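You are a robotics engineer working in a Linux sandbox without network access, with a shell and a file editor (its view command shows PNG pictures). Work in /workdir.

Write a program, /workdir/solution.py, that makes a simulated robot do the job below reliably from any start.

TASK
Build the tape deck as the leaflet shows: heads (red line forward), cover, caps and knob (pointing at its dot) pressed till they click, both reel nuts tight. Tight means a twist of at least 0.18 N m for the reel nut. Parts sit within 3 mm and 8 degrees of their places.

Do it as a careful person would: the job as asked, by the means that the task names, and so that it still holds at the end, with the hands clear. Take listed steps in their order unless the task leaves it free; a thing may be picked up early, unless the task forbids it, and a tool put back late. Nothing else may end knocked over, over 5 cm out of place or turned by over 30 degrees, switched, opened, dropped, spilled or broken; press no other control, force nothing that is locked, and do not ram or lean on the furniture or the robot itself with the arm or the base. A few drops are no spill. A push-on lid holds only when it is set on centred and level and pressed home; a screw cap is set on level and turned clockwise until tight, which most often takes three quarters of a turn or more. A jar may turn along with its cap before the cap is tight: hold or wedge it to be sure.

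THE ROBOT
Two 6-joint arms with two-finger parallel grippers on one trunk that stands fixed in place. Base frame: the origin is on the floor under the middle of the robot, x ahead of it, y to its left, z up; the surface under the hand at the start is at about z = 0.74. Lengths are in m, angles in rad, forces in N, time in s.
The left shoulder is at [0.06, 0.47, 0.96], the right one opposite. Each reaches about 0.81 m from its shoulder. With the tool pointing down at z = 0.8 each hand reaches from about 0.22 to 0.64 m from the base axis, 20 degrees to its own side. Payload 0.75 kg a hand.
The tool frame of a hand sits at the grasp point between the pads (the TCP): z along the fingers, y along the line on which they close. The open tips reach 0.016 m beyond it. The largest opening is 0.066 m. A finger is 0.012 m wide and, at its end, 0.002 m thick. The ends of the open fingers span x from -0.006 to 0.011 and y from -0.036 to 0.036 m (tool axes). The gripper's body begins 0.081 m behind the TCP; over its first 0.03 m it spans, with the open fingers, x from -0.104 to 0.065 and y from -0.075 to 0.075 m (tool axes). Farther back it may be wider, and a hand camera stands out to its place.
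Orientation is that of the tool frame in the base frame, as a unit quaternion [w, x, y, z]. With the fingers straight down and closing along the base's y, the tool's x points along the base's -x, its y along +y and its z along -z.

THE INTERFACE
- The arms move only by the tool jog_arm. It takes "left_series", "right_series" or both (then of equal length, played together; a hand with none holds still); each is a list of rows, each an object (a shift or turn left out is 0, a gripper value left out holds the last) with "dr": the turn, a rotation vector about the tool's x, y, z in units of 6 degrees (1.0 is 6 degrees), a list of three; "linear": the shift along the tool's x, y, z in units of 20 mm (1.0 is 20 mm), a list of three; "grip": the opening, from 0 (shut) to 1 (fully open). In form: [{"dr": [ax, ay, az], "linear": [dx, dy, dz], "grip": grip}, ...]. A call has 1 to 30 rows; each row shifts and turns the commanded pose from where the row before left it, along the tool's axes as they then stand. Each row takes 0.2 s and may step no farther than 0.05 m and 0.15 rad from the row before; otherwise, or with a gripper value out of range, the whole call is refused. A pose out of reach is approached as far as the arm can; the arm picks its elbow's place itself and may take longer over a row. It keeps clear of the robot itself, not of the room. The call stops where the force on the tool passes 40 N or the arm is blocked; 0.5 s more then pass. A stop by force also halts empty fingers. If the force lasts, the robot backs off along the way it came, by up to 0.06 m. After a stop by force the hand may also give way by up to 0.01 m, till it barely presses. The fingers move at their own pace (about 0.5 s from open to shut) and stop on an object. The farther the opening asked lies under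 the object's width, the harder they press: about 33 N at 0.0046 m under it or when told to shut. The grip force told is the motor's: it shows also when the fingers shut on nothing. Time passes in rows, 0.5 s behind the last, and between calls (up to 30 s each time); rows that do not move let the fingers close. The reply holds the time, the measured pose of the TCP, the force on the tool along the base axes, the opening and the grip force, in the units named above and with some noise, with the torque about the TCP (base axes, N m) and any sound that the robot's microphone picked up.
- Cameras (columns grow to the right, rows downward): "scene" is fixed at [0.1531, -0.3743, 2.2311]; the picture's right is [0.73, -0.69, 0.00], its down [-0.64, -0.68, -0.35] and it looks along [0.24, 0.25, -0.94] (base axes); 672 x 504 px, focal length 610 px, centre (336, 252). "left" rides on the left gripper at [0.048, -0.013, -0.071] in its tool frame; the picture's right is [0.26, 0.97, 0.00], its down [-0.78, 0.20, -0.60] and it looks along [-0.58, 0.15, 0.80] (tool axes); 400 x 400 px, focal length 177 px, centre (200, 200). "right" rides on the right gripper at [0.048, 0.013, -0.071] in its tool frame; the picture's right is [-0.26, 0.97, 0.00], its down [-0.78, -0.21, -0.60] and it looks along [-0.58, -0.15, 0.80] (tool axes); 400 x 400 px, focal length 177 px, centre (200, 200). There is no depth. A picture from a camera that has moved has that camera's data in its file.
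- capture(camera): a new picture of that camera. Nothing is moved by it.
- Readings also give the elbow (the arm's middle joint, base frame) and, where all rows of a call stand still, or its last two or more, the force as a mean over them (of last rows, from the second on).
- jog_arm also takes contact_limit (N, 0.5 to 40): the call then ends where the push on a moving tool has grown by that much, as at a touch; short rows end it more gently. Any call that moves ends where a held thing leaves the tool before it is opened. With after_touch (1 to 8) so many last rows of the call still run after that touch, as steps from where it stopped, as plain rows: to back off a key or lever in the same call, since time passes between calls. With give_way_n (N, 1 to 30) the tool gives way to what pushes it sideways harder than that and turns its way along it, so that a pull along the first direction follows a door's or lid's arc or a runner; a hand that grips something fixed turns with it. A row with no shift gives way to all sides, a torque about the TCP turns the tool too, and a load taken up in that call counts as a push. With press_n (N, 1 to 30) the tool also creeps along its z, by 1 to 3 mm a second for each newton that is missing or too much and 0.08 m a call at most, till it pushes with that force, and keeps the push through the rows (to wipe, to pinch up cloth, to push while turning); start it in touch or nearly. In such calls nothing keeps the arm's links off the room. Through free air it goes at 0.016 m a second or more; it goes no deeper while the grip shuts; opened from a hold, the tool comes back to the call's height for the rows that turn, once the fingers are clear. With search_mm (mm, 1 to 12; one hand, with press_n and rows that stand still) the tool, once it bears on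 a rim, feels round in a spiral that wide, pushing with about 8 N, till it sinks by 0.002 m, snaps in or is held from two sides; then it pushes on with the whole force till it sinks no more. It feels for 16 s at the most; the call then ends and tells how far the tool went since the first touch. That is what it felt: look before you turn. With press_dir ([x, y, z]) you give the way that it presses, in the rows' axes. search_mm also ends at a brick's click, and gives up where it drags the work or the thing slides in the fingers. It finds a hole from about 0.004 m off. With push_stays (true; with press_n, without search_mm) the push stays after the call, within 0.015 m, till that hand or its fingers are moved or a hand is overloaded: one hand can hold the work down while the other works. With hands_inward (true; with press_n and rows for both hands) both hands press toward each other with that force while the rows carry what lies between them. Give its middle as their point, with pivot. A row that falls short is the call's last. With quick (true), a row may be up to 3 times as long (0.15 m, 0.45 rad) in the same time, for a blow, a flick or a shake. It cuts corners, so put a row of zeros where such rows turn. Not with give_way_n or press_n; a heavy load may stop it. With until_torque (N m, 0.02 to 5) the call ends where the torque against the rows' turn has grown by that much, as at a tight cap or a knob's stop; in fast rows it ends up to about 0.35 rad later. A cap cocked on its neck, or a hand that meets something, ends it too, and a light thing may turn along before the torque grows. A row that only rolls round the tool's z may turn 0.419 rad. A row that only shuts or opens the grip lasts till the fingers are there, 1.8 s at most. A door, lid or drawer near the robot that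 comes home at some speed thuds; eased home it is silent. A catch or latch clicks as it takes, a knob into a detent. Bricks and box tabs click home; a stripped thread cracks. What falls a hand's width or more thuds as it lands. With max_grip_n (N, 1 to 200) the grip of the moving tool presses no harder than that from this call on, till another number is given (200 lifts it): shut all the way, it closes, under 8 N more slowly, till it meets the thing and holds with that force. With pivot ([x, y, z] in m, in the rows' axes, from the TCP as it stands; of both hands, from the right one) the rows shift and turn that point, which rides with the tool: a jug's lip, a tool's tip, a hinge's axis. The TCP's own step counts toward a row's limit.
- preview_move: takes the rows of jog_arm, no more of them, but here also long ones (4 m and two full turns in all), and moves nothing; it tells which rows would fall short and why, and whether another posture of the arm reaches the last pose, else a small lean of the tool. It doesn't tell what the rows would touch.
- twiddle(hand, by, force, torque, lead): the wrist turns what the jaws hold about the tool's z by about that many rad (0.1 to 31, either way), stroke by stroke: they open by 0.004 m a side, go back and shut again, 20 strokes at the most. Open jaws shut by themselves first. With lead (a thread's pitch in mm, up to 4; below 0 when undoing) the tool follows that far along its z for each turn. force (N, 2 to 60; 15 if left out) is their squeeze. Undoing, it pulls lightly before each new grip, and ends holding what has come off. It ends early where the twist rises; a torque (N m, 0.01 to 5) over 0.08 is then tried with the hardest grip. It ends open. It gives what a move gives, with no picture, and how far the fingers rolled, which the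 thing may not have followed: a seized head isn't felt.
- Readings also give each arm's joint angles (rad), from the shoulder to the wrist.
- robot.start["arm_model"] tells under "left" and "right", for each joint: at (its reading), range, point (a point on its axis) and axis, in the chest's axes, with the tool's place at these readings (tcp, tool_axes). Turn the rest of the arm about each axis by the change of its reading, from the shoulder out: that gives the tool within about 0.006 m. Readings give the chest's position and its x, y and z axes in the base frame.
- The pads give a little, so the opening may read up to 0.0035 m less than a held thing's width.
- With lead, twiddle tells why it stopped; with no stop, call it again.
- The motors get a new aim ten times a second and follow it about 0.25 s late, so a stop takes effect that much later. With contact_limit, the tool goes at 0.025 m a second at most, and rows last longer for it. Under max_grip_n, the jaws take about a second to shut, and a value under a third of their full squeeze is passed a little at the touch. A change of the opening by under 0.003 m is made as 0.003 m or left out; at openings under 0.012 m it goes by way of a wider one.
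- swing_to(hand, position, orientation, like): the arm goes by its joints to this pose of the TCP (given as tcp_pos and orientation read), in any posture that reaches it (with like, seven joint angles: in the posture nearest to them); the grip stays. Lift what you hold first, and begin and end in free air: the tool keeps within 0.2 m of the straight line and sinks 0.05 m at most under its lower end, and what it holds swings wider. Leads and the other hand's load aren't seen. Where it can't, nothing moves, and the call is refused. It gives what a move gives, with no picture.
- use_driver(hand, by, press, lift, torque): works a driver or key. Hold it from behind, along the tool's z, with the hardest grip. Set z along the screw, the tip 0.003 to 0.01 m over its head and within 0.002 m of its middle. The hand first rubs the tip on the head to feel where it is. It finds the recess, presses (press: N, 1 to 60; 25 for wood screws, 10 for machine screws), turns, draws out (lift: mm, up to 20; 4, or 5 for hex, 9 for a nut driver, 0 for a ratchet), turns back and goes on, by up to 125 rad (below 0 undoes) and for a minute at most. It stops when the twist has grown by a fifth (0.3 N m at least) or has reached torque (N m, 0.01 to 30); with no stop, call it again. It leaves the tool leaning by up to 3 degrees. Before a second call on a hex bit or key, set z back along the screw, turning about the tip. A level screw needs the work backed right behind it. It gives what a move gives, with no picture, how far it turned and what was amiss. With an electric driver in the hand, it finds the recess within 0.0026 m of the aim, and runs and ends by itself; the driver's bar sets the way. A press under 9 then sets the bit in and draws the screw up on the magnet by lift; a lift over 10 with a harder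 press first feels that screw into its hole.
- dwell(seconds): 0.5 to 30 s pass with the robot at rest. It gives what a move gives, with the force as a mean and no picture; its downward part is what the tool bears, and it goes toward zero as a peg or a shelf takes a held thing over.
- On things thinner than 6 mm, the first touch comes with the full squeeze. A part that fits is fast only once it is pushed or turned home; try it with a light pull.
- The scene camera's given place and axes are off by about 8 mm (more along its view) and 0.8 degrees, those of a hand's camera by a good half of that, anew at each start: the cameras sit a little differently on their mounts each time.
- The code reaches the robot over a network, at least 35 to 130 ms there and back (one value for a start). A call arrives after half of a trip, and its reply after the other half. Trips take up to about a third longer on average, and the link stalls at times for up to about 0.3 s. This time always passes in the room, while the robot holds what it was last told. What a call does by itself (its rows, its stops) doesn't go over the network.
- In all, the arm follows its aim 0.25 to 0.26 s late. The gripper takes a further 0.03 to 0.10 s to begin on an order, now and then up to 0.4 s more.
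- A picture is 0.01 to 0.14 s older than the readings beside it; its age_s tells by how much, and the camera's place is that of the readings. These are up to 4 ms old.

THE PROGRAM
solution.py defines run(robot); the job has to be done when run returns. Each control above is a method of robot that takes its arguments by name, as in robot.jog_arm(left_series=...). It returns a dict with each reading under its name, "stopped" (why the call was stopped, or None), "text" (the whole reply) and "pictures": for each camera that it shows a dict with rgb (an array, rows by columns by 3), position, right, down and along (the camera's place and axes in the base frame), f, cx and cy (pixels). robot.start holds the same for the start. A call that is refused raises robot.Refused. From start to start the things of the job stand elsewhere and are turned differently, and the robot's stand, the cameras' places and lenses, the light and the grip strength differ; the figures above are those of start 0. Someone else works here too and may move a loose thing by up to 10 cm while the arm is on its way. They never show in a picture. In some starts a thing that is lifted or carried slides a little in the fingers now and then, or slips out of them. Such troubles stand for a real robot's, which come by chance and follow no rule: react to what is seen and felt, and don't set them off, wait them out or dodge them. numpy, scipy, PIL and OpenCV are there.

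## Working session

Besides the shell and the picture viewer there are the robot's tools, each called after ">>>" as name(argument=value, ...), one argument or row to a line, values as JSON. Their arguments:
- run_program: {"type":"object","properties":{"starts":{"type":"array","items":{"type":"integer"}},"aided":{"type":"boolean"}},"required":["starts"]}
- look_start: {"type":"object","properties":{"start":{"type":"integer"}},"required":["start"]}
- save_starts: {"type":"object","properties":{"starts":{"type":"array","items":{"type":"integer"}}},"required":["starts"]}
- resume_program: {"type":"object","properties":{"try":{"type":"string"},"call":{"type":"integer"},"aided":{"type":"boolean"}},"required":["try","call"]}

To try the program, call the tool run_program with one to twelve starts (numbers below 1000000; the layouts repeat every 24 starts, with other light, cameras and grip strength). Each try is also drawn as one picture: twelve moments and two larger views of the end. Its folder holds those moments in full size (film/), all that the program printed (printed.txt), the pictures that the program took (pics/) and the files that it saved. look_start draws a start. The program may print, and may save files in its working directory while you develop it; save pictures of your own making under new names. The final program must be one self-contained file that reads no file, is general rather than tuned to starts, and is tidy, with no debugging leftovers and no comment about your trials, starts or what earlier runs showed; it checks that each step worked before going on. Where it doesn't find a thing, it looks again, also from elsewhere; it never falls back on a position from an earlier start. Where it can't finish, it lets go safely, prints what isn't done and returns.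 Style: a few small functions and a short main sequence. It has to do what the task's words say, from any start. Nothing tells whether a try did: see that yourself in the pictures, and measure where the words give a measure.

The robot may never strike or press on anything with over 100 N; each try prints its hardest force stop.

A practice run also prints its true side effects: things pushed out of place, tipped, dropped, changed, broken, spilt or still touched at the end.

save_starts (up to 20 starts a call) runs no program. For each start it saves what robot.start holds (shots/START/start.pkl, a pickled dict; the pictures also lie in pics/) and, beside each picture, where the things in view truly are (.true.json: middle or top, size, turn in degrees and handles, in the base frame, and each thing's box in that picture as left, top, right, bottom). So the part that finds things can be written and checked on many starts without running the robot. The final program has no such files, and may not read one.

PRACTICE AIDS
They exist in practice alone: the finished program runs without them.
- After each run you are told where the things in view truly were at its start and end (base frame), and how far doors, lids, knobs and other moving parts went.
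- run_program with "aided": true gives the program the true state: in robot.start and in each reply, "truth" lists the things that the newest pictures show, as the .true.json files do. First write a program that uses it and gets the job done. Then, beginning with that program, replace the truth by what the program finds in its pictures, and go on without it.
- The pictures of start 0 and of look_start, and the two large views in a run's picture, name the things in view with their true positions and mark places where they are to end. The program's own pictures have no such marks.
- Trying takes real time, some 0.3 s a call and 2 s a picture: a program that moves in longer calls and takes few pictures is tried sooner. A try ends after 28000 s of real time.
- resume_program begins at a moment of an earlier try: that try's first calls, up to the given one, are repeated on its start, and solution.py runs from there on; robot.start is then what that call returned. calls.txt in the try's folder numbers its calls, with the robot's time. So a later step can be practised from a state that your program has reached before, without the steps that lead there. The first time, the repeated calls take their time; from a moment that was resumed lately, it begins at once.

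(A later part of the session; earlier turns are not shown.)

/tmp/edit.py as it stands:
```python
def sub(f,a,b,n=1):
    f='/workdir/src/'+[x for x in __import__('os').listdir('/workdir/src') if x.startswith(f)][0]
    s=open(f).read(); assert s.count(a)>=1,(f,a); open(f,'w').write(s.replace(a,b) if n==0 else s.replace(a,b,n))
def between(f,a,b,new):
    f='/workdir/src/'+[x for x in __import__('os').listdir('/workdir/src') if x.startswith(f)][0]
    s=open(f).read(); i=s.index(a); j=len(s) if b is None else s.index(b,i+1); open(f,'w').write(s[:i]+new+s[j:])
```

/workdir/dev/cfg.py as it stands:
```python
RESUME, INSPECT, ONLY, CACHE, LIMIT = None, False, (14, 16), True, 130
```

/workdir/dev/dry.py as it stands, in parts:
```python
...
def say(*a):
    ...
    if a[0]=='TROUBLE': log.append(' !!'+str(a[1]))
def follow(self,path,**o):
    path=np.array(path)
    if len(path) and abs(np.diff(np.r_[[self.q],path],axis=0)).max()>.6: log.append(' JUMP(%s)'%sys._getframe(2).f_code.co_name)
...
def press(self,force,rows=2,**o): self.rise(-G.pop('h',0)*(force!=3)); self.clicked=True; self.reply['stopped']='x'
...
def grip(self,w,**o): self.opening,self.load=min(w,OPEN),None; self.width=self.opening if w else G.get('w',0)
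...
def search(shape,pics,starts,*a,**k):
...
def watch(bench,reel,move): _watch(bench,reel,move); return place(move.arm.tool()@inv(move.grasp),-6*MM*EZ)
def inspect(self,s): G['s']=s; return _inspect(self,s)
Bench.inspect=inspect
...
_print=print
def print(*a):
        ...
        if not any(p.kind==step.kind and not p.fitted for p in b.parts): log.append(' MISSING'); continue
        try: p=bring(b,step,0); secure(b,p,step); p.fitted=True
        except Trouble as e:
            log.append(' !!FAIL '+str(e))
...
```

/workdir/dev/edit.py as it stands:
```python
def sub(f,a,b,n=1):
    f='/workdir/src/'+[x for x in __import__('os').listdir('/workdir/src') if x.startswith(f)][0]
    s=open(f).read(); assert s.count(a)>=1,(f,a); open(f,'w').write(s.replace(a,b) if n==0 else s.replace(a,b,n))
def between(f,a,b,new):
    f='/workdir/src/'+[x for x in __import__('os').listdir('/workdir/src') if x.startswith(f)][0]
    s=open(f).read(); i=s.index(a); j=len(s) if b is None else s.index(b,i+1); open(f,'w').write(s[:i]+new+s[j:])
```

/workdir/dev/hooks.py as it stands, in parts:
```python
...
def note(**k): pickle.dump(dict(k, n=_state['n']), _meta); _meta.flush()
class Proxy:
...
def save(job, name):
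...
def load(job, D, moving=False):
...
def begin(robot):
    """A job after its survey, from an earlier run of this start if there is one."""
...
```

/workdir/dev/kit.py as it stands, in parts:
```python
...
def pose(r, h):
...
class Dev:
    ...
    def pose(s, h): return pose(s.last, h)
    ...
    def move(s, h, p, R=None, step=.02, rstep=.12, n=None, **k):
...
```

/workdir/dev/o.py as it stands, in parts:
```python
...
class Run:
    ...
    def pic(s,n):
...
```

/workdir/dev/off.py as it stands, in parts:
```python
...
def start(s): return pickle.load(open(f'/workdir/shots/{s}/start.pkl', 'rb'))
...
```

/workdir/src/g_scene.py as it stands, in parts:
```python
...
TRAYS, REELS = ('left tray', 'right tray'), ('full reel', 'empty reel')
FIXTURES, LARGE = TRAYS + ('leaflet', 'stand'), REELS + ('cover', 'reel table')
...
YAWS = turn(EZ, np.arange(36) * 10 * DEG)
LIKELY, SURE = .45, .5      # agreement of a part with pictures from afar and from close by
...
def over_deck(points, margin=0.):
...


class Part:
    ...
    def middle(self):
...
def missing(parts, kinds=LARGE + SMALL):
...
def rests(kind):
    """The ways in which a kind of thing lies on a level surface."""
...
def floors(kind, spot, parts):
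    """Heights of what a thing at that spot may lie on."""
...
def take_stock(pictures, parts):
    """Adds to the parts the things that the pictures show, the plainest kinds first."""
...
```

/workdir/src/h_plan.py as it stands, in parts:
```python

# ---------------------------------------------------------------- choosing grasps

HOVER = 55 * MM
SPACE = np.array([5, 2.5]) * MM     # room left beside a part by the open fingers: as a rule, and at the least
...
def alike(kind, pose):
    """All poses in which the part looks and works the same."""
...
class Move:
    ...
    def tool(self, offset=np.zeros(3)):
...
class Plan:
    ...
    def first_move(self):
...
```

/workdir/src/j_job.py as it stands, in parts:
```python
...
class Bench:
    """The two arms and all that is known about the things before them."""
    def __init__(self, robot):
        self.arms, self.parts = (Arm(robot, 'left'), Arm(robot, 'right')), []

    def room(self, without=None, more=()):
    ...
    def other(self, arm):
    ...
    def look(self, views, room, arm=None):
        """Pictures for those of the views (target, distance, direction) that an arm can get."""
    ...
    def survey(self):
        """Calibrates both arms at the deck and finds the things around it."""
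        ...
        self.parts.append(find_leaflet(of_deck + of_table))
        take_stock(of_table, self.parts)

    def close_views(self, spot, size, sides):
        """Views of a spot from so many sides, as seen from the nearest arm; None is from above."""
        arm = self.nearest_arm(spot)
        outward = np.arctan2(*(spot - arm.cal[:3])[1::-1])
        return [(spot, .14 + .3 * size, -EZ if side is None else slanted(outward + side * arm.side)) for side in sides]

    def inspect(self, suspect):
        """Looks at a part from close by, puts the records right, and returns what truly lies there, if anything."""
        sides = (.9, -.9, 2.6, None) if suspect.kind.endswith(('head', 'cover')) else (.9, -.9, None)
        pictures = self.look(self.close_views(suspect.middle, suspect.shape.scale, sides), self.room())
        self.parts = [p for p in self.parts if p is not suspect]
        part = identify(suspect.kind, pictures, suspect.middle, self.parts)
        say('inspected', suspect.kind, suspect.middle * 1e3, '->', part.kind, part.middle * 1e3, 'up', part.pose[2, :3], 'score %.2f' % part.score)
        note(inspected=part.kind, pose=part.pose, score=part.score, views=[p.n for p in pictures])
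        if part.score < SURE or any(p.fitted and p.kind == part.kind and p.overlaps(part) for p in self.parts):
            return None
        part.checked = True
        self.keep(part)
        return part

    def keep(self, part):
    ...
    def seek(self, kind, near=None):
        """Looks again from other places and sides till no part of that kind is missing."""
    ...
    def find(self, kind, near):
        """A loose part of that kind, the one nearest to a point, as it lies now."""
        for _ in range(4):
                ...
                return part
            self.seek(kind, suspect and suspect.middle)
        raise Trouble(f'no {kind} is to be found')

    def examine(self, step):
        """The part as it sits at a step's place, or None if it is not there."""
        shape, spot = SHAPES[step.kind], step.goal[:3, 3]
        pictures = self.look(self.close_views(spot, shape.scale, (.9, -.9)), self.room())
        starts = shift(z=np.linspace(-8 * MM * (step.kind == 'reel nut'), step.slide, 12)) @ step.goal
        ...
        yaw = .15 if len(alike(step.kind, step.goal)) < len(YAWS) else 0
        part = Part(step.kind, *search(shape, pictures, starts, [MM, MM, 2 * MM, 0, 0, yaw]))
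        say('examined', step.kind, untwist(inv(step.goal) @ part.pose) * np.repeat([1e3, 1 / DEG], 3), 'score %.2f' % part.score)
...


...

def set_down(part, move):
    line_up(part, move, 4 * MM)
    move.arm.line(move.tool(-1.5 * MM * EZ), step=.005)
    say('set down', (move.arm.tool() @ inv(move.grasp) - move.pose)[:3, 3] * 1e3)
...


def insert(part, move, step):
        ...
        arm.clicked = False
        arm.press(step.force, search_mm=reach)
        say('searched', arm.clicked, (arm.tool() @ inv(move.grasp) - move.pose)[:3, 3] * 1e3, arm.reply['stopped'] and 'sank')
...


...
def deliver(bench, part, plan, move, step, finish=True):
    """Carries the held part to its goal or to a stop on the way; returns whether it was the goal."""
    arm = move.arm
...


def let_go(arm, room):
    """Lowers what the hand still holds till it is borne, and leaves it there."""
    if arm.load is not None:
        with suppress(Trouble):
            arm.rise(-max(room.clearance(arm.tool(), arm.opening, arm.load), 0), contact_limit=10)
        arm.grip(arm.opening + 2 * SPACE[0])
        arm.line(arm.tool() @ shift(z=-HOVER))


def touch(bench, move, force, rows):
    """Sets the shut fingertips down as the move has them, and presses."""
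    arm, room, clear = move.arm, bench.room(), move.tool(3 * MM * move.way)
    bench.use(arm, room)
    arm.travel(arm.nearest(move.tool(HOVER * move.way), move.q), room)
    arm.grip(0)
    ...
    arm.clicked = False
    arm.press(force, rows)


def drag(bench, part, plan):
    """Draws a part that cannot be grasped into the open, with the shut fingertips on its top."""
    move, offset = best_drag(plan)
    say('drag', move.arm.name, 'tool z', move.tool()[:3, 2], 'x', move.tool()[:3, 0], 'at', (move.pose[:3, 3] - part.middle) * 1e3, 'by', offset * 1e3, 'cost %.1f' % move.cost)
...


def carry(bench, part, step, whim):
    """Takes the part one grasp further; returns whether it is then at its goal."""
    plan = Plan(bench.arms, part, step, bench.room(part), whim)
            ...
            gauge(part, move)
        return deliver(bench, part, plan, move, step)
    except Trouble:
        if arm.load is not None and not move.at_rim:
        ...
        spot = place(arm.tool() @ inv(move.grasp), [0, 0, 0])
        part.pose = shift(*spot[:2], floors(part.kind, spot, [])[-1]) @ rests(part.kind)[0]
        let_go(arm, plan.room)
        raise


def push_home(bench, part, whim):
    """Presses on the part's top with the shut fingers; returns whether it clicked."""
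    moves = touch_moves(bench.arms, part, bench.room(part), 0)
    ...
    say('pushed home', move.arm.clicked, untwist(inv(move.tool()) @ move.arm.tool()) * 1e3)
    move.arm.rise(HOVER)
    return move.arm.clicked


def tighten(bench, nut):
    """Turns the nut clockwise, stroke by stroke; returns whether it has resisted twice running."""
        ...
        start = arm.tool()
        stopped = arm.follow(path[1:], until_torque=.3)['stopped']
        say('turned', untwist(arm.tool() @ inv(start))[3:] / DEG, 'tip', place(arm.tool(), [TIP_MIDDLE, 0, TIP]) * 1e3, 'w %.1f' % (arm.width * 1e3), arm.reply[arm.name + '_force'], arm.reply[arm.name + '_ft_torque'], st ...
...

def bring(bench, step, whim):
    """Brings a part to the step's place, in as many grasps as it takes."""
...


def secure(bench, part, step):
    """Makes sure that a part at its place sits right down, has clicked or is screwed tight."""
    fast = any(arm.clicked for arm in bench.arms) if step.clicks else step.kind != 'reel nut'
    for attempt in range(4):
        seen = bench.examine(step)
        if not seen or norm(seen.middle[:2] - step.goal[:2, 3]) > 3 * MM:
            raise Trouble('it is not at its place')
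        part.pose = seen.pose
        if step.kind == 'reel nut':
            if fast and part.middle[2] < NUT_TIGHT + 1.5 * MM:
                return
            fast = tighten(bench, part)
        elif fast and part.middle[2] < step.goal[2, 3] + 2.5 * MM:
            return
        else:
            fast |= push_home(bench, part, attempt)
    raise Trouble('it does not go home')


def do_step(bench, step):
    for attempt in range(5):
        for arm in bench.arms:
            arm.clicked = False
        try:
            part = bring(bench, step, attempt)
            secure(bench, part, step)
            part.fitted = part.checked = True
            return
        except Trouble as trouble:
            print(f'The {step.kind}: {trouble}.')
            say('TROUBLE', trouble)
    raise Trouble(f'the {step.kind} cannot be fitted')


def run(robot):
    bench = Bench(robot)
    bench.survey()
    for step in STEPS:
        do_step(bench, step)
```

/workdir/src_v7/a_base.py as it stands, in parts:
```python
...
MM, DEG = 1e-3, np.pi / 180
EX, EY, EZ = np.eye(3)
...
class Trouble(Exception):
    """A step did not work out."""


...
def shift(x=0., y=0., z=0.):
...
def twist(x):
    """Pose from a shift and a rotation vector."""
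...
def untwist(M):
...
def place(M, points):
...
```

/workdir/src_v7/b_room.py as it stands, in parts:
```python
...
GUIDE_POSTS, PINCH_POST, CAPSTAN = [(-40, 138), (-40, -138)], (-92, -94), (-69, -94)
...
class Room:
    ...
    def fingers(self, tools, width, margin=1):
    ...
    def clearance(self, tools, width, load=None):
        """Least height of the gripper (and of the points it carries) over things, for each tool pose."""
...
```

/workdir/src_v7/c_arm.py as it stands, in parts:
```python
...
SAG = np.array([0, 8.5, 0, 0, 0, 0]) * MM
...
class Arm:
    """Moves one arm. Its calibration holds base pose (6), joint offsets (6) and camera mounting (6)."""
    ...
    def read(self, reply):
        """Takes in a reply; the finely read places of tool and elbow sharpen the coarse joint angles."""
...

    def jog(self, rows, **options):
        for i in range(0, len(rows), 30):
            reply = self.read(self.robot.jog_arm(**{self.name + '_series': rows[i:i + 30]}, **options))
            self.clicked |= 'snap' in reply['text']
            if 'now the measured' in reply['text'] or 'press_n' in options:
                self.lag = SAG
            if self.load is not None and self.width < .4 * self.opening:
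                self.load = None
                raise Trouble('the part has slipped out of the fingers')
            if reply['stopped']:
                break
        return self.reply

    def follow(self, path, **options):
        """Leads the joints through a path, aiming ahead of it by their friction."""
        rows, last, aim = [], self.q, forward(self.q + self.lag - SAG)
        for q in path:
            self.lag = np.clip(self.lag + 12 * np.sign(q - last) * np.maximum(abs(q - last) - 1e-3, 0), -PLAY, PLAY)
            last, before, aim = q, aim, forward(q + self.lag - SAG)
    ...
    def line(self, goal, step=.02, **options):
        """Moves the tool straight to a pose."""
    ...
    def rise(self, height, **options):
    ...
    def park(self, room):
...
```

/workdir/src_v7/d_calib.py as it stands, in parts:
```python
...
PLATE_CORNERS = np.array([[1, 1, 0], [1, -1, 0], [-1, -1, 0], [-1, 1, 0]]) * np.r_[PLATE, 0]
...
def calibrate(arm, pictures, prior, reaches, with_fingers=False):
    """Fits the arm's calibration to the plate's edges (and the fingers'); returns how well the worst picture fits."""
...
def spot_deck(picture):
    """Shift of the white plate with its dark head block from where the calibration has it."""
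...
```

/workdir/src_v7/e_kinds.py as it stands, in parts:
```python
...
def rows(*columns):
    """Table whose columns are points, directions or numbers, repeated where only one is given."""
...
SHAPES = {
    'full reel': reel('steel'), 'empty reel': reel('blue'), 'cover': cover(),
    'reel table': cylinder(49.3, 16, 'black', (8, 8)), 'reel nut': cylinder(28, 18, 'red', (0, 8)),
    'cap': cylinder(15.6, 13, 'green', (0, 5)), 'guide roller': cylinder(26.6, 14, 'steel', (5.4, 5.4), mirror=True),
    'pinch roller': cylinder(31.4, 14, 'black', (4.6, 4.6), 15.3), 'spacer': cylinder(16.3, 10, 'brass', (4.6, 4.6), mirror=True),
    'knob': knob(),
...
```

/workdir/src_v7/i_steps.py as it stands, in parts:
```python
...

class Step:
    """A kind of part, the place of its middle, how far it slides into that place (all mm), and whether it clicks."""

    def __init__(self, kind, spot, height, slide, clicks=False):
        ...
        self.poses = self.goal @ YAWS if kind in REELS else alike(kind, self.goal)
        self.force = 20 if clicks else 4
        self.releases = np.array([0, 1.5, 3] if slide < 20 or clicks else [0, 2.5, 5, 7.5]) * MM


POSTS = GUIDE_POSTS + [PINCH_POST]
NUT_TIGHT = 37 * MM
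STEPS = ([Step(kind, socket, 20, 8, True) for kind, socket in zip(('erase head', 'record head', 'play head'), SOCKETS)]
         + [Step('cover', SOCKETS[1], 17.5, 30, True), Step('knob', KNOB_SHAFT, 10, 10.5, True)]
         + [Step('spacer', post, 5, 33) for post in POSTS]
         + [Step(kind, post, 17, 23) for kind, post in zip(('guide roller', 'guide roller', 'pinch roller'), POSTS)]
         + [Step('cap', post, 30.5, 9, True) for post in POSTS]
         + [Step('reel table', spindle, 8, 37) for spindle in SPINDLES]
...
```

```bash
cd /workdir && cat runs/02[1-4]_*/jog.txt | python3 -c "
import sys,re,collections
c=collections.Counter()
for l in sys.stdin:
    h=l.split(' q [')[0].split(' ',4)
    t=re.sub(r'[-\d.]+','#',h[4]); t=re.sub(r'\{.*\}','{}',t)
    c[h[3]+' '+t[:230]]+=1
for k,v in c.most_common(40): print(v,k)
"; grep -E "turned|stroke|examined reel nut|TROUBLE|=====" runs/022_start65/dev.txt | cut -c1-190 | tail -75 | head -60
```

```text
9626 follow #  
1804 settle #  
1608 grip #  
344 follow # {} 
113 press # {} 
61 follow #  stopped in row # (left hand): the force on the tool passed its limit at # N (the readings are from after the stop); the commanded pose is now the measured one
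51 press # {} stopped in row # (right hand): it sank and bears again, or is held from two sides; the commanded pose is now the measured one
43 press # {} stopped in row # (left hand): it sank and bears again, or is held from two sides; the commanded pose is now the measured one
25 follow # {} stopped in row # (right hand): the torque grew by the amount asked; the commanded pose is now the measured one
15 follow # {} stopped in row # (left hand): the torque grew by the amount asked; the commanded pose is now the measured one
15 grip # {} 
14 pick # {} 
10 follow #  stopped in row # (right hand): the force on the tool passed its limit at # N (the readings are from after the stop); the commanded pose is now the measured one
3 grip #  stopped in row # (right hand): the force on the tool passed its limit at # N (the readings are from after the stop); the commanded pose is now the measured one
2 follow #  stopped in row # (left hand): the arm was blocked; the commanded pose is now the measured one
2 pick # {} stopped in row # (left hand): the held thing left the tool; the commanded pose is now the measured one
1 settle #  stopped in row # (left hand): the arm was blocked; the commanded pose is now the measured one
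1 follow #  stopped in row # (right hand): the held thing left the tool; the commanded pose is now the measured one
1 follow #  stopped in row # (left hand): the held thing left the tool; the commanded pose is now the measured one
 195   460 ===== 14 reel table
 226   538 ===== 15 reel table
 261   605 ===== 16 full reel
 305   690 ===== 17 empty reel
 385   840 ===== 18 reel nut
 419   926 examined reel nut [0.41 0.33 2.01 0.   0.   0.  ] score 1.21
 419   926 stroke left sweep 110 tool z [ 0.6   0.11 -0.79] cost 3.1
 429   948 turned [   0.65   -0.38 -107.26] tip [57.85 74.47 36.34] w 25.2 [2.1, -3.7, 0.6] [-0.09, -0.03, 0.11] None
 434   963 turned [   0.03   -0.41 -107.35] tip [58.08 75.74 38.21] w 26.6 [-2.4, -0.1, -1.6] [0.1, -0.03, 0.06] None
 438   976 turned [  -0.      0.14 -108.24] tip [58.08 76.28 37.6 ] w 25.5 [-2.8, 0.4, -0.1] [-0.15, -0.24, 0.09] None
 443   990 turned [   0.37   -0.01 -108.75] tip [58.42 75.3  38.26] w 26.6 [-2.9, 1.9, 0.2] [0.1, -0.07, 0.1] None
 447  1003 turned [  -0.06    0.14 -107.17] tip [58.05 76.38 38.  ] w 26.3 [1.4, -2.2, -1.0] [-0.08, 0.06, 0.08] None
 451  1016 turned [   0.5    -0.41 -108.04] tip [58.3  75.19 38.34] w 26.6 [-0.4, -1.9, -0.8] [-0.07, -0.19, 0.1] None
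 456  1030 turned [   0.72   -0.49 -107.77] tip [57.94 74.81 38.83] w 26.6 [-0.6, -1.9, -0.5] [-0.11, -0.08, 0.11] None
 460  1042 turned [   0.16    0.33 -107.89] tip [57.9  74.82 37.11] w 25.9 [-0.4, -1.8, 0.3] [-0.1, -0.08, 0.07] None
 465  1057 turned [   0.26   -0.18 -107.58] tip [57.74 73.89 38.06] w 27.0 [0.1, -1.3, 0.6] [-0.1, -0.02, 0.09] None
 470  1071 turned [   0.66   -0.51 -107.91] tip [58.3  75.52 38.5 ] w 26.3 [-2.2, 1.8, -0.1] [-0.04, -0.06, 0.09] None
 475  1085 turned [  -0.04   -0.35 -107.65] tip [58.08 75.4  38.33] w 26.6 [-1.5, 0.4, 0.9] [-0.04, -0.05, 0.07] None
 479  1098 turned [  -0.23    0.44 -107.74] tip [58.39 76.26 36.8 ] w 26.6 [-4.9, 2.2, 0.1] [-0.15, -0.22, 0.05] None
 484  1112 turned [   0.64   -0.41 -108.07] tip [58.06 76.01 37.14] w 26.3 [-2.8, 1.6, 0.9] [0.12, 0.06, 0.07] None
 489  1126 turned [   0.08    0.06 -108.48] tip [57.89 74.69 39.17] w 27.0 [-1.5, 2.5, 0.1] [-0.06, -0.24, 0.08] None
 494  1141 turned [   0.77   -0.47 -108.3 ] tip [58.17 75.17 38.28] w 26.3 [-1.8, 1.0, -1.0] [-0.07, -0.19, 0.07] None
 498  1154 turned [   0.37    0.1  -107.52] tip [58.43 77.94 36.25] w 27.0 [-2.4, 0.6, 0.4] [-0.09, -0.2, 0.11] None
 503  1168 turned [   0.35   -0.71 -108.01] tip [57.82 73.98 38.85] w 26.3 [0.2, -1.0, 0.7] [-0.03, -0.06, 0.09] None
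 507  1182 turned [   0.25   -0.01 -106.93] tip [57.86 75.36 38.34] w 27.0 [-0.1, -0.5, 0.3] [-0.06, -0.2, 0.09] None
 512  1195 turned [   0.58   -0.88 -108.43] tip [58.13 75.22 38.63] w 26.6 [-2.4, 1.0, -0.1] [0.07, -0.03, 0.1] None
 516  1210 turned [  -0.34   -0.07 -106.78] tip [58.42 77.65 36.12] w 26.6 [3.3, -1.5, 3.5] [0.1, -0.07, -0.08] stopped in row 28 (left hand): the torque grew by the amount asked; the comman
 521  1221 turned [ -0.12   0.21 -19.76] tip [59.49 79.38 37.64] w 26.3 [-0.3, 1.1, -3.4] [-0.12, 0.04, -0.41] stopped in row 6 (left hand): the torque grew by the amount asked; the commande
 528  1234 examined reel nut [ 0.26 -0.38 -4.66  0.    0.    0.  ] score 1.24
 528  1234 stroke left sweep 110 tool z [ 0.6   0.11 -0.79] cost 3.1
 539  1252 turned [-0.42  0.07 -1.56] tip [61.6  79.81 35.94] w 27.0 [-1.1, 2.0, -2.5] [-0.09, -0.01, -0.28] stopped in row 3 (left hand): the torque grew by the amount asked; the commanded 
 543  1257 turned [-0.17 -0.38 -2.25] tip [63.13 79.92 39.68] w 27.0 [-0.4, 1.5, -2.9] [0.01, -0.01, -0.25] stopped in row 3 (left hand): the torque grew by the amount asked; the commanded p
 550  1270 examined reel nut [ 0.17  0.17 -5.38  0.    0.    0.  ] score 1.18
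 550  1270 stroke left sweep 110 tool z [ 0.6   0.11 -0.79] cost 3.1
 561  1288 turned [-0.37  0.09 -1.62] tip [62.51 79.82 35.92] w 27.0 [0.8, 1.7, -2.8] [-0.06, 0.0, -0.23] stopped in row 3 (left hand): the torque grew by the amount asked; the commanded pos
 566  1294 turned [-0.15  0.14 -1.14] tip [62.81 79.9  38.53] w 27.0 [0.8, 1.4, -3.5] [-0.06, -0.05, -0.18] stopped in row 2 (left hand): the torque grew by the amount asked; the commanded p
 573  1307 examined reel nut [ 0.39 -0.15 -5.01  0.    0.    0.  ] score 1.24
 573  1307 stroke left sweep 110 tool z [ 0.6   0.11 -0.79] cost 3.1
 584  1324 turned [-0.11  0.12 -1.29] tip [63.13 80.1  37.38] w 26.6 [-0.1, 0.5, -3.6] [-0.06, -0.03, -0.23] stopped in row 2 (left hand): the torque grew by the amount asked; the commanded 
 589  1330 turned [-0.6  -0.16 -2.63] tip [62.93 79.98 39.57] w 27.0 [0.6, 0.0, -3.9] [0.01, 0.01, -0.16] stopped in row 3 (left hand): the torque grew by the amount asked; the commanded pos
 591  1333 TROUBLE it does not go home
 625  1400 examined reel nut [ -6.31   1.26 -14.46   0.     0.     0.  ] score 0.20
 625  1400 TROUBLE it is not at its place
 648  1446 TROUBLE the part has slipped out of the fingers
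 669  1488 TROUBLE the part has slipped out of the fingers
 686  1516 TROUBLE the part has slipped out of the fingers
 686  1516 ===== 19 reel nut
 705  1559 TROUBLE the part has slipped out of the fingers
 731  1613 TROUBLE the right arm does not get where it should
 769  1698 TROUBLE the part has slipped out of the fingers
 790  1743 TROUBLE the part has slipped out of the fingers
 816  1804 TROUBLE the part has slipped out of the fingers
```

```bash
cd /workdir && grep -h "examined" runs/02[1-4]_*/dev.txt | python3 -c "
import sys,re,collections,numpy as np
c=collections.defaultdict(list)
for l in sys.stdin:
    m=re.search(r'examined (.*) \[(.*)\] score (.*)',l); c[m[1]].append([*map(float,m[2].split()),float(m[3])])
for k,v in c.items():
    v=np.array(v); print(k,len(v),'scores',np.sort(v[:,6]).round(2).tolist()); g=v[v[:,6]>.4]; print('    xy',np.sort(np.hypot(g[:,0],g[:,1])).round(1).tolist()[-6:],'z',np.sort(g[:,2]).round(1).tolist(),'yaw',g[:,5].round(0).tolist() if 'head' in k or k in('knob','cover') else '')
"
```

```text
erase head 4 scores [1.06, 1.2, 1.23, 1.31]
    xy [0.2, 0.4, 0.7, 0.9] z [-1.2, -0.0, 0.0, 0.4] yaw [-1.0, -1.0, 3.0, -0.0]
record head 4 scores [1.01, 1.26, 1.47, 1.52]
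    xy [0.3, 0.9, 1.0, 1.0] z [-0.2, -0.1, 0.2, 0.9] yaw [1.0, 1.0, 3.0, 2.0]
play head 6 scores [0.92, 1.0, 1.12, 1.23, 1.27, 1.35]
    xy [0.4, 0.5, 0.6, 1.2, 2.7, 3.8] z [0.4, 0.6, 1.1, 1.7, 2.4, 2.5] yaw [0.0, 4.0, 2.0, 1.0, -1.0, 1.0]
knob 5 scores [1.37, 1.37, 1.37, 1.39, 1.54]
    xy [0.3, 0.3, 0.4, 0.6, 0.9] z [-0.5, -0.2, 0.0, 0.4, 0.8] yaw [-5.0, -4.0, -5.0, 7.0, 7.0]
spacer 12 scores [0.64, 0.65, 0.72, 0.73, 0.76, 0.77, 0.82, 0.83, 0.84, 0.89, 0.9, 0.98]
    xy [0.9, 0.9, 1.0, 1.1, 1.2, 1.2] z [-0.2, -0.2, -0.1, 0.0, 0.3, 0.4, 0.4, 0.4, 0.5, 0.5, 0.8, 1.0] yaw 
guide roller 8 scores [0.38, 0.46, 0.48, 0.49, 0.49, 0.51, 0.53, 0.55]
    xy [0.2, 0.4, 0.5, 0.6, 0.6, 0.9] z [-0.4, -0.0, 0.0, 0.2, 0.3, 0.6, 0.6] yaw 
pinch roller 4 scores [1.03, 1.17, 1.22, 1.27]
    xy [0.6, 0.7, 0.8, 1.3] z [-0.1, 0.1, 0.1, 0.7] yaw 
cap 13 scores [1.19, 1.21, 1.26, 1.27, 1.27, 1.27, 1.29, 1.29, 1.3, 1.32, 1.32, 1.35, 1.35]
    xy [0.5, 0.6, 0.7, 0.7, 0.9, 1.0] z [-0.1, -0.0, 0.0, 0.1, 0.2, 0.2, 0.2, 0.2, 0.4, 0.4, 0.6, 0.8, 1.2] yaw 
reel table 37 scores [0.94, 0.98, 0.98, 0.98, 1.0, 1.0, 1.0, 1.0, 1.0, 1.0, 1.0, 1.0, 1.03, 1.03, 1.03, 1.03, 1.03, 1.04, 1.04, 1.05, 1.05, 1.05, 1.05, 1.07, 1.08, 1.08, 1.09, 1.09, 1.1, 1.11, 1.12, 1.12, 1.12, 1.12, 1.12, 1.15, 1.16]
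    xy [1.1, 1.1, 1.2, 1.2, 1.3, 1.5] z [-0.8, -0.7, -0.7, -0.4, -0.3, -0.3, -0.2, -0.2, -0.2, -0.2, -0.2, -0.1, -0.0, -0.0, -0.0, 0.0, 0.0, 0.0, 0.0, 0.0, 0.0, 0.0, 0.1, 0.1, 0.2, 0.2, 0.2, 0.3, 0.3, 0.4, 0.4, 0.4, 0.4, 0.4, 0.6, 0.6, 1.0] yaw 
full reel 14 scores [-0.0, 0.44, 0.45, 0.5, 0.51, 0.51, 0.52, 0.55, 0.56, 0.71, 0.72, 0.77, 0.89, 0.92]
    xy [0.7, 0.9, 0.9, 1.0, 1.1, 1.6] z [-0.8, -0.7, -0.6, -0.5, -0.4, -0.1, -0.0, 0.0, 0.0, 0.1, 0.2, 0.2, 0.5] yaw 
empty reel 11 scores [-0.17, -0.06, -0.02, 0.05, 0.06, 0.08, 0.14, 0.87, 0.92, 0.92, 1.31]
    xy [0.7, 0.9, 1.1, 1.1] z [-1.0, -0.2, -0.0, 0.6] yaw 
reel nut 45 scores [-0.25, -0.24, -0.22, -0.01, 0.02, 0.2, 0.85, 1.12, 1.13, 1.17, 1.18, 1.18, 1.21, 1.21, 1.23, 1.23, 1.24, 1.24, 1.24, 1.24, 1.24, 1.25, 1.25, 1.26, 1.27, 1.27, 1.27, 1.27, 1.28, 1.29, 1.29, 1.3, 1.3, 1.3, 1.3, 1.31, 1.32, 1.33, 1.33, 1.33, 1.35, 1.36, 1.4, 1.41, 1.42]
    xy [1.8, 1.8, 2.4, 2.8, 2.9, 5.4] z [-18.9, -18.1, -16.4, -9.0, -8.9, -8.7, -8.6, -8.4, -8.4, -8.0, -7.8, -7.7, -6.3, -6.2, -6.1, -5.7, -5.4, -5.4, -5.0, -4.7, -4.2, -3.2, -1.9, -1.6, -1.6, -1.5, -1.3, -1.2, -1.2, -0.9, -0.9, -0.5, -0.4, -0.2, -0.2, 0.4, 1.4, 1.5, 2.0] yaw 
cover 6 scores [1.3, 1.33, 1.36, 1.37, 1.42, 1.51]
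    xy [0.4, 0.8, 0.9, 0.9, 1.1, 1.2] z [0.0, 0.2, 1.0, 1.1, 1.1, 1.8] yaw [0.0, 1.0, 0.0, -0.0, -1.0, -0.0]
```

```bash
cd /workdir && cat > /tmp/e4.py <<'E'
exec(open('/workdir/dev/edit.py').read())
between('c_','    def jog(self','    def follow(','''    def jog(self, rows, **options):
        """Plays rows; it is trouble if the held part is lost, or if the hand meets something while it is not meant to press."""
        for i in range(0, len(rows), 30):
            reply = self.read(self.robot.jog_arm(**{self.name + '_series': rows[i:i + 30]}, **options))
            stopped = reply['stopped'] or ''
            self.clicked |= 'snap' in reply['text']
            if 'now the measured' in reply['text'] or 'press_n' in options:
                self.lag = SAG
            if self.load is not None and (self.width < .4 * self.opening or 'left the tool' in stopped):
                self.load = None
                raise Trouble('it has slipped out of the fingers')
            if ('passed its limit' in stopped or 'blocked' in stopped) and not {'press_n', 'contact_limit'} & set(options):
                raise Trouble(f'the {self.name} hand has met something')
            if stopped:
                break
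        return self.reply

''')
sub('j_','''        self.arms, self.parts = (Arm(robot, 'left'), Arm(robot, 'right')), []
''','''        self.arms, self.parts = (Arm(robot, 'left'), Arm(robot, 'right')), []
''')
sub('j_','''        take_stock(of_table, self.parts)
''','''        take_stock(of_table, self.parts)
        for kind in missing(self.parts, LARGE):
            self.seek(kind)

    def follow_deck(self):
        """Moves the frame along with the deck, should that have been shifted."""
        picture, = self.look([(np.zeros(3), .36, -EZ)], self.room())
        arm, before = picture.arm, picture.arm.cal
        for jump in (np.zeros(3), spot_deck(picture)):
            arm.cal = before - np.r_[jump, np.zeros(15)]
            doubt = np.diag(np.r_[.03, .03, 1e-6, 1e-6, 1e-6, .1, [1e-6] * 12] ** 2)
            fit = calibrate(arm, [picture], (arm.cal, doubt), (20, 16, 12, 8, 5, 3, 3))
            change, arm.cal = twist(arm.cal[:6]) @ inv(twist(before[:6])), before
            say('deck', '%.2f' % fit, untwist(change) * 1e3)
            if fit > .6:
                break
        if fit > .6 and abs(place(change, PLATE_CORNERS) - PLATE_CORNERS).max() > 1.5 * MM:
            for arm in self.arms:
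                arm.cal = np.r_[untwist(change @ twist(arm.cal[:6])), arm.cal[6:]]
            for part in (p for p in self.parts if not over_deck(p.middle)):
                part.pose = change @ part.pose
''')
between('j_','def let_go','def touch(','''def let_go(arm, room):
    """Lowers what the hand still holds till it is borne and leaves it there; backs a low hand out of harm's way."""
    with suppress(Trouble):
        if arm.load is not None:
            arm.rise(-max(room.clearance(arm.tool(), arm.opening, arm.load), 0), contact_limit=10)
    with suppress(Trouble):
        arm.grip(max(arm.opening, arm.width + 2 * SPACE[1]))
    for retreat in (arm.tool() @ shift(z=-HOVER), shift(z=HOVER) @ arm.tool()):
        with suppress(Trouble):
            if room.clearance(arm.tool(), arm.opening) < .015:
                arm.line(retreat)


''')
sub('j_','''        part.pose = shift(*spot[:2], floors(part.kind, spot, [])[-1]) @ rests(part.kind)[0]
        let_go(arm, plan.room)
''','''        part.pose = shift(*spot[:2], floors(part.kind, spot, [])[-1]) @ rests(part.kind)[0]
''')
sub('j_',"""        stopped = arm.follow(path[1:], until_torque=.3)['stopped']""","""        stopped = arm.follow(path[1:], until_torque=.3)['stopped']""")
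between('j_','def bring(',None,'''def secure(bench, part, step):
    """Makes a part that is at its place sit right down, click or hold tight; returns whether it does."""
    fast = any(arm.clicked for arm in bench.arms) if step.clicks else step.kind != 'reel nut'
    for attempt in range(5):
        seen = bench.examine(step)
        if not seen or norm(seen.middle[:2] - step.goal[:2, 3]) > 3.5 * MM:
            return False
        part.pose = seen.pose
        if fast and part.middle[2] < step.home + (2 + .5 * attempt) * MM:
            return True
        if attempt < 4:
            fast = tighten(bench, part) if step.kind == 'reel nut' else push_home(bench, part, attempt) or fast
    return False


def recover(bench, trouble):
    print(f'Trouble: {trouble}.')
    say('TROUBLE', trouble)
    for arm in bench.arms:
        let_go(arm, bench.room())
    with suppress(Trouble):
        bench.follow_deck()


def do_step(bench, step):
    """Brings a part to the step's place, in as many grasps as it takes, and makes it fast there."""
    spot, setbacks, part = step.goal[:3, 3], 0, None
    for arm in bench.arms:
        arm.clicked = False
    for _ in range(16):
        try:
            if part and norm(part.middle[:2] - step.goal[:2, 3]) < .03 and secure(bench, part, step):
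                part.fitted = part.checked = True
                return
            part = bench.find(step.kind, part.middle if part else spot)
            if not part:
                break
            carry(bench, part, step, setbacks)
        except Trouble as trouble:
            recover(bench, trouble)
            setbacks += 1
    raise Trouble(f'the {step.kind} cannot be {"fitted" if part else "found"}')


def run(robot):
    bench, steps = Bench(robot), list(STEPS)
    try:
        bench.survey()
        while steps:
            do_step(bench, steps[0])
            print(f'The {steps.pop(0).kind} is fitted.')
    except (Trouble, robot.Refused) as trouble:
        print(f'Stopped: {trouble}. Not fitted: {", ".join(step.kind for step in steps)}.')
    for arm in bench.arms:
        with suppress(Trouble, robot.Refused):
            let_go(arm, bench.room())
            arm.park(bench.room())
''')
sub('j_','''            self.seek(kind, suspect and suspect.middle)
        raise Trouble(f'no {kind} is to be found')
''','''            self.seek(kind, suspect and suspect.middle)
        return None
''')
sub('j_','as it lies now."""','as it lies now; None if none is to be found."""')
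sub('j_','''    """Takes the part one grasp further; returns whether it is then at its goal."""''','''    """Takes the part one grasp further towards its goal."""''')
sub('j_','''        drag(bench, part, plan)
        return False
''','''        return drag(bench, part, plan)
''')
sub('j_',"        return deliver(bench, part, plan, move, step)\n","        deliver(bench, part, plan, move, step)\n")
sub('j_','''to a stop on the way; returns whether it was the goal."""''','''to a stop on the way."""''')
sub('j_','''        set_down(part, move)
    return final
''','''        set_down(part, move)
''')
sub('i_','''        self.force = 20 if clicks else 4
''','''        self.force, self.home = 20 if clicks else 4, NUT_TIGHT if kind == 'reel nut' else height * MM
''')
sub('i_','''POSTS = GUIDE_POSTS + [PINCH_POST]
NUT_TIGHT = 37 * MM
''','')
sub('i_','''class Step:''','''POSTS = GUIDE_POSTS + [PINCH_POST]
NUT_TIGHT = 37 * MM


class Step:''')
E
python3 /tmp/e4.py; sed -n '/^def carry/,/^def push_home/p' src/j_job.py; python3 - <<'E'
s=open('/workdir/dev/dry.py').read()
s=s.replace("try: p=bring(b,step,0); secure(b,p,step); p.fitted=True","try: do_step(b,step)")
s=s.replace("def inspect(self,s)","def recover(b,t): raise t\ndef inspect(self,s)")
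open('/workdir/dev/dry.py','w').write(s)
E
```

```text
def carry(bench, part, step, whim):
    """Takes the part one grasp further towards its goal."""
    plan = Plan(bench.arms, part, step, bench.room(part), whim)
    move = plan.first_move()
    arm = move.arm
    if np.isinf(move.cost):
        return drag(bench, part, plan)
    say('move', arm.name, 'tool z', move.tool()[:3, 2], 'x', move.tool()[:3, 0], 'way', move.way, 'cost %.1f' % move.cost)
    pick(bench, part, move)
    try:
        arm.line(frame(p=HOVER * (EZ if move.at_rim else move.way)) @ arm.tool())
        if not move.at_rim:
            gauge(part, move)
        deliver(bench, part, plan, move, step)
    except Trouble:
        if arm.load is not None and not move.at_rim:
            with suppress(Trouble):
                arm.rise(.02)
                deliver(bench, part, plan, move, step, finish=False)
        spot = place(arm.tool() @ inv(move.grasp), [0, 0, 0])
        part.pose = shift(*spot[:2], floors(part.kind, spot, [])[-1]) @ rests(part.kind)[0]
        raise


def push_home(bench, part, whim):
```

```bash
cd /workdir && cat > /tmp/t3.py <<'E'
exec(open('/workdir/dev/o.py').read())
def ex(step,pictures):
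    shape=SHAPES[step.kind]
    starts = shift(z=np.linspace(-8 * MM * (step.kind == 'reel nut'), step.slide, 12)) @ step.goal
    if step.kind in REELS: starts = np.concatenate(starts[:, None] @ YAWS[:12])
    yaw = .15 if len(alike(step.kind, step.goal)) < len(YAWS) else 0
    M,s=search(shape, pictures, starts, [MM, MM, 2 * MM, 0, 0, yaw]); return '%.2f(%.0f,%.0f)'%(s,1e3*norm((M-step.goal)[:2,3]),1e3*(M-step.goal)[2,3])
for s in (48,50,53,54):
    R=Run(21,s); E=[m for m in R.meta if 'examined' in m]
    def pics(i): 
        m=[m for m in E if m['examined']==STEPS[i].kind and norm((m['pose']-STEPS[i].goal)[:2,3])<.006]; return [R.pic(n) for n in m[-1]['views']] if m else None
    o=[]
    for have,want in ((0,1),(1,2),(2,3),(3,4),(4,5),(5,8),(6,9),(7,10),(8,11),(9,12),(10,13),(14,16),(15,17),(14,15)):
        p=pics(have)
        if p: o.append('%s %s'%(STEPS[want].kind[:7],ex(STEPS[want],p)))
    print(s,' '.join(o))
E
export OMP_NUM_THREADS=1 OPENBLAS_NUM_THREADS=1; python3 /tmp/t3.py
```

```text
48 record  -0.27(5,-4) play he 0.09(5,11) cover -0.19(3,-6) spacer -0.07(2,45) guide r 0.04(3,22) guide r -0.03(1,-1) pinch r -0.34(5,-3) cap -0.09(0,-8) cap -0.15(1,-8) cap 0.12(1,-10) full re -0.02(2,1) empty r -0.26(1,-2) reel ta -0.11(7,6)
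50 record  -0.09(7,-3) play he 0.05(4,5) cover -0.09(4,-7) knob -0.13(4,3) spacer -0.09(1,-10) guide r -0.01(1,-2) guide r -0.05(1,-1) pinch r -0.20(4,-1) cap -0.08(0,-8) cap -0.12(0,-7) cap 0.14(1,-10) full re 0.02(1,8) empty r -0.21(3,1) reel ta 0.02(5,41)
53 record  -0.34(4,7) play he -0.01(3,10) cover -0.05(3,-9) knob 0.01(5,20) spacer -0.10(4,42) guide r 0.08(3,24) guide r -0.00(6,4) pinch r -0.24(4,-1) cap -0.06(1,-8) cap -0.09(2,-8) cap -0.06(1,-1) full re -0.02(2,-5) empty r -0.24(2,1) reel ta 0.00(1,10)
54 record  -0.31(3,5) play he 0.13(5,11) cover -0.09(3,-9) knob -0.06(5,11) spacer -0.23(2,39) guide r -0.00(5,16) guide r -0.03(1,-1) pinch r -0.21(4,2) cap -0.10(1,-8) cap -0.10(1,-8) cap 0.01(1,-10) full re -0.02(2,-9) empty r -0.21(6,11) reel ta 0.00(2,5)
```

```bash
cd /workdir && cat > /tmp/e5.py <<'E'
exec(open('/workdir/dev/edit.py').read())
between('j_','def secure(','def recover(','')
between('j_','def do_step(','def run(','''def do_step(bench, step):
    """Brings a part to the step's place, in as many grasps as it takes, and makes it sit right down, click or hold tight."""
    part, setbacks, pushes, tight = None, 0, 0, step.kind != 'reel nut'
    for _ in range(20):
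        try:
            if not (part and bench.examine(part, step)):
                part, pushes = bench.find(step.kind, part.middle if part else step.goal[:3, 3]), 0
                if not part:
                    raise Failure(f'no {step.kind} is to be found')
                carry(bench, part, step, setbacks)
            elif (bench.clicked() if step.clicks else tight) and part.middle[2] < step.home + (2 + .5 * pushes) * MM:
                part.fitted = part.checked = True
                return
            elif pushes < 4:
                pushes += 1
                if step.kind == 'reel nut':
                    tight = tighten(bench, part)
                else:
                    push_home(bench, part, pushes - 1)
            elif step.kind == 'reel nut' or bench.clicked():
                break
            else:
                pushes = 0
                carry(bench, part, step, setbacks + 1)
        except Trouble as trouble:
            recover(bench, step, trouble)
            setbacks += 1
    raise Failure(f'the {step.kind} does not go home')


''')
sub('j_','''def recover(bench, trouble):
    print(f'Trouble: {trouble}.')
''','''def recover(bench, step, trouble):
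    print(f'Trouble with the {step.kind}: {trouble}.')
''')
sub('j_','except (Trouble, robot.Refused) as trouble:','except (Failure, Trouble, robot.Refused) as trouble:')
sub('a_','''    """A step did not work out."""
''','''    """Something did not work out and may be tried again."""


class Failure(Exception):
    """The job cannot go on."""
''')
between('j_','    def examine(self','        pictures = self.look(self.close_views(spot, shape.scale, (.9, -.9))','''    def examine(self, part, step):
        """Whether the part is at a step's place; if so, its record tells how it sits there."""
        shape, spot = part.shape, step.goal[:3, 3]
        if norm(part.middle[:2] - spot[:2]) > .03:
            return False
''')
between('j_',"        part = Part(step.kind, *search(shape, pictures, starts, [MM, MM, 2 * MM, 0, 0, yaw]))","\n\n# ------","""        pose, score = search(shape, pictures, starts, [MM, MM, 2 * MM, 0, 0, yaw])
        say('examined', step.kind, untwist(inv(step.goal) @ pose) * np.repeat([1e3, 1 / DEG], 3), 'score %.2f' % score)
        note(examined=step.kind, pose=pose, score=score, views=[p.n for p in pictures])
        there = score > LIKELY / 2 and norm(pose[:2, 3] - spot[:2]) < 4 * MM
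        if there:
            part.pose = pose
        return there

    def clicked(self):
        return any(arm.clicked for arm in self.arms)
""")
sub('j_','''        arm.clicked = False
        arm.press(step.force, search_mm=reach)''','''        arm.press(step.force, search_mm=reach)''')
sub('j_','''    arm.clicked = False
    arm.press(force, rows)''','''    arm.press(force, rows)''')
sub('j_','''    move = plan.first_move()
    arm = move.arm
''','''    move = plan.first_move()
    arm = move.arm
    arm.clicked = bench.other(arm).clicked = False
''')
sub('j_','''with the shut fingers; returns whether it clicked."""''','''with the shut fingers."""''')
sub('j_','''    move.arm.rise(HOVER)
    return move.arm.clicked
''','''    move.arm.rise(HOVER)
''')
E
python3 /tmp/e5.py; sed -i 's/def recover(b,t)/def recover(b,s,t)/; s/except Trouble as e:/except (Trouble,Failure) as e:/' dev/dry.py; sed -i "s/            except Trouble as e:\n                say('FAILED'/X/" dev/exp8.py; cat > dev/exp8.py <<'E'
def inspect_all(bench):
    say('missing', missing(bench.parts))
    for kind in missing(bench.parts):
        bench.seek(kind)
    for p in sorted([p for p in bench.parts if p.kind not in FIXTURES and not p.checked], key=lambda p: p.middle[1]):
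        if p in bench.parts:
            try:
                q = bench.inspect(p)
                if not q or q.kind != p.kind: say('LOST', p.kind); bench.seek(p.kind, p.middle)
            except Trouble as e: say('TROUBLE', e)
    say('missing', missing(bench.parts))
    save(bench, 'inspected.pkl')
def run(robot):
    try:
        first = 0
        if RESUME:
            folder = glob.glob('/workdir/runs/' + RESUME[0])[0]
            fake = Proxy(robot); fake.start = pickle.load(open('/workdir/shots/%d/start.pkl' % (int(folder.split('start')[-1]) % 24), 'rb'))
            bench = Bench(fake); D = pickle.load(open(folder + '/after%d.pkl' % RESUME[1], 'rb')); load(bench, D, True); _state['n'] = D['n']; first = RESUME[1] + 1
        else:
            bench = begin(robot)
            if INSPECT: _state['limit'] = 1500; inspect_all(bench)
        only = ONLY.get(_state.get('start')) if isinstance(ONLY, dict) else ONLY
        for i, step in list(enumerate(STEPS))[first:]:
            if only and i not in only: continue
            say('=====', i, step.kind); _state['limit'] = _state['clock'] + (LIMIT + 400 if i > 17 else LIMIT)
            try:
                do_step(bench, step)
            except (Failure, TimeoutError) as e:
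                say('FAILED', e); _print('FAILED', i, e); _state['limit'] = _state['clock'] + 60
                for arm in bench.arms: let_go(arm, bench.room())
                if not GO_ON: break
            save(bench, 'after%d.pkl' % i)
        _state['limit'] = _state['clock'] + 60
        for arm in bench.arms: arm.park(bench.room())
        say('END')
    except Exception as e:
        say(traceback.format_exc()); _print('CRASH', repr(e))
E
export OMP_NUM_THREADS=1 OPENBLAS_NUM_THREADS=1; python3 dev/dry.py 48 | cut -c1-600
```

```text
48 77s  | eras l50/[7]>40_ r19[0]>19 | reco l10[5]>10_ l49[2]>40 | play l9[5]>10_ r49[2]>40 | cove l0[3]>0_ l29[1]>29 | knob l7[0]>7 | spac l7[0]>7 | spac l0[3]>0_ r0[0]>0 | spac l45[3]>44 | guid r37[2]>37 | guid r7[0]>7 | pinc r7[0]>7 | cap r37[2]>37 | cap r7[0]>7 | cap r7[0]>7 | reel l37[2]>37 | reel r29[1]>29 | full l65/[2]>87 | empt r25[1]>24 | reel r45[2]>44 l80 | reel r22[0]>22 r110
```

```bash
cd /workdir && export OMP_NUM_THREADS=1 OPENBLAS_NUM_THREADS=1; cat >> dev/dry.py <<'E'
import resource; _print('peak MB',resource.getrusage(resource.RUSAGE_SELF).ru_maxrss//1024)
E
(python3 dev/dry.py 71 | tail -1) & (python3 dev/dry.py 63 | tail -1); wait; free -m; cat /sys/fs/cgroup/memory.max 2>/dev/null
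```

```text
peak MB 2386
peak MB 2055
               total        used        free      shared  buff/cache   available
Mem:            3984         382        3503          13         322        3601
Swap:              0           0           0
```

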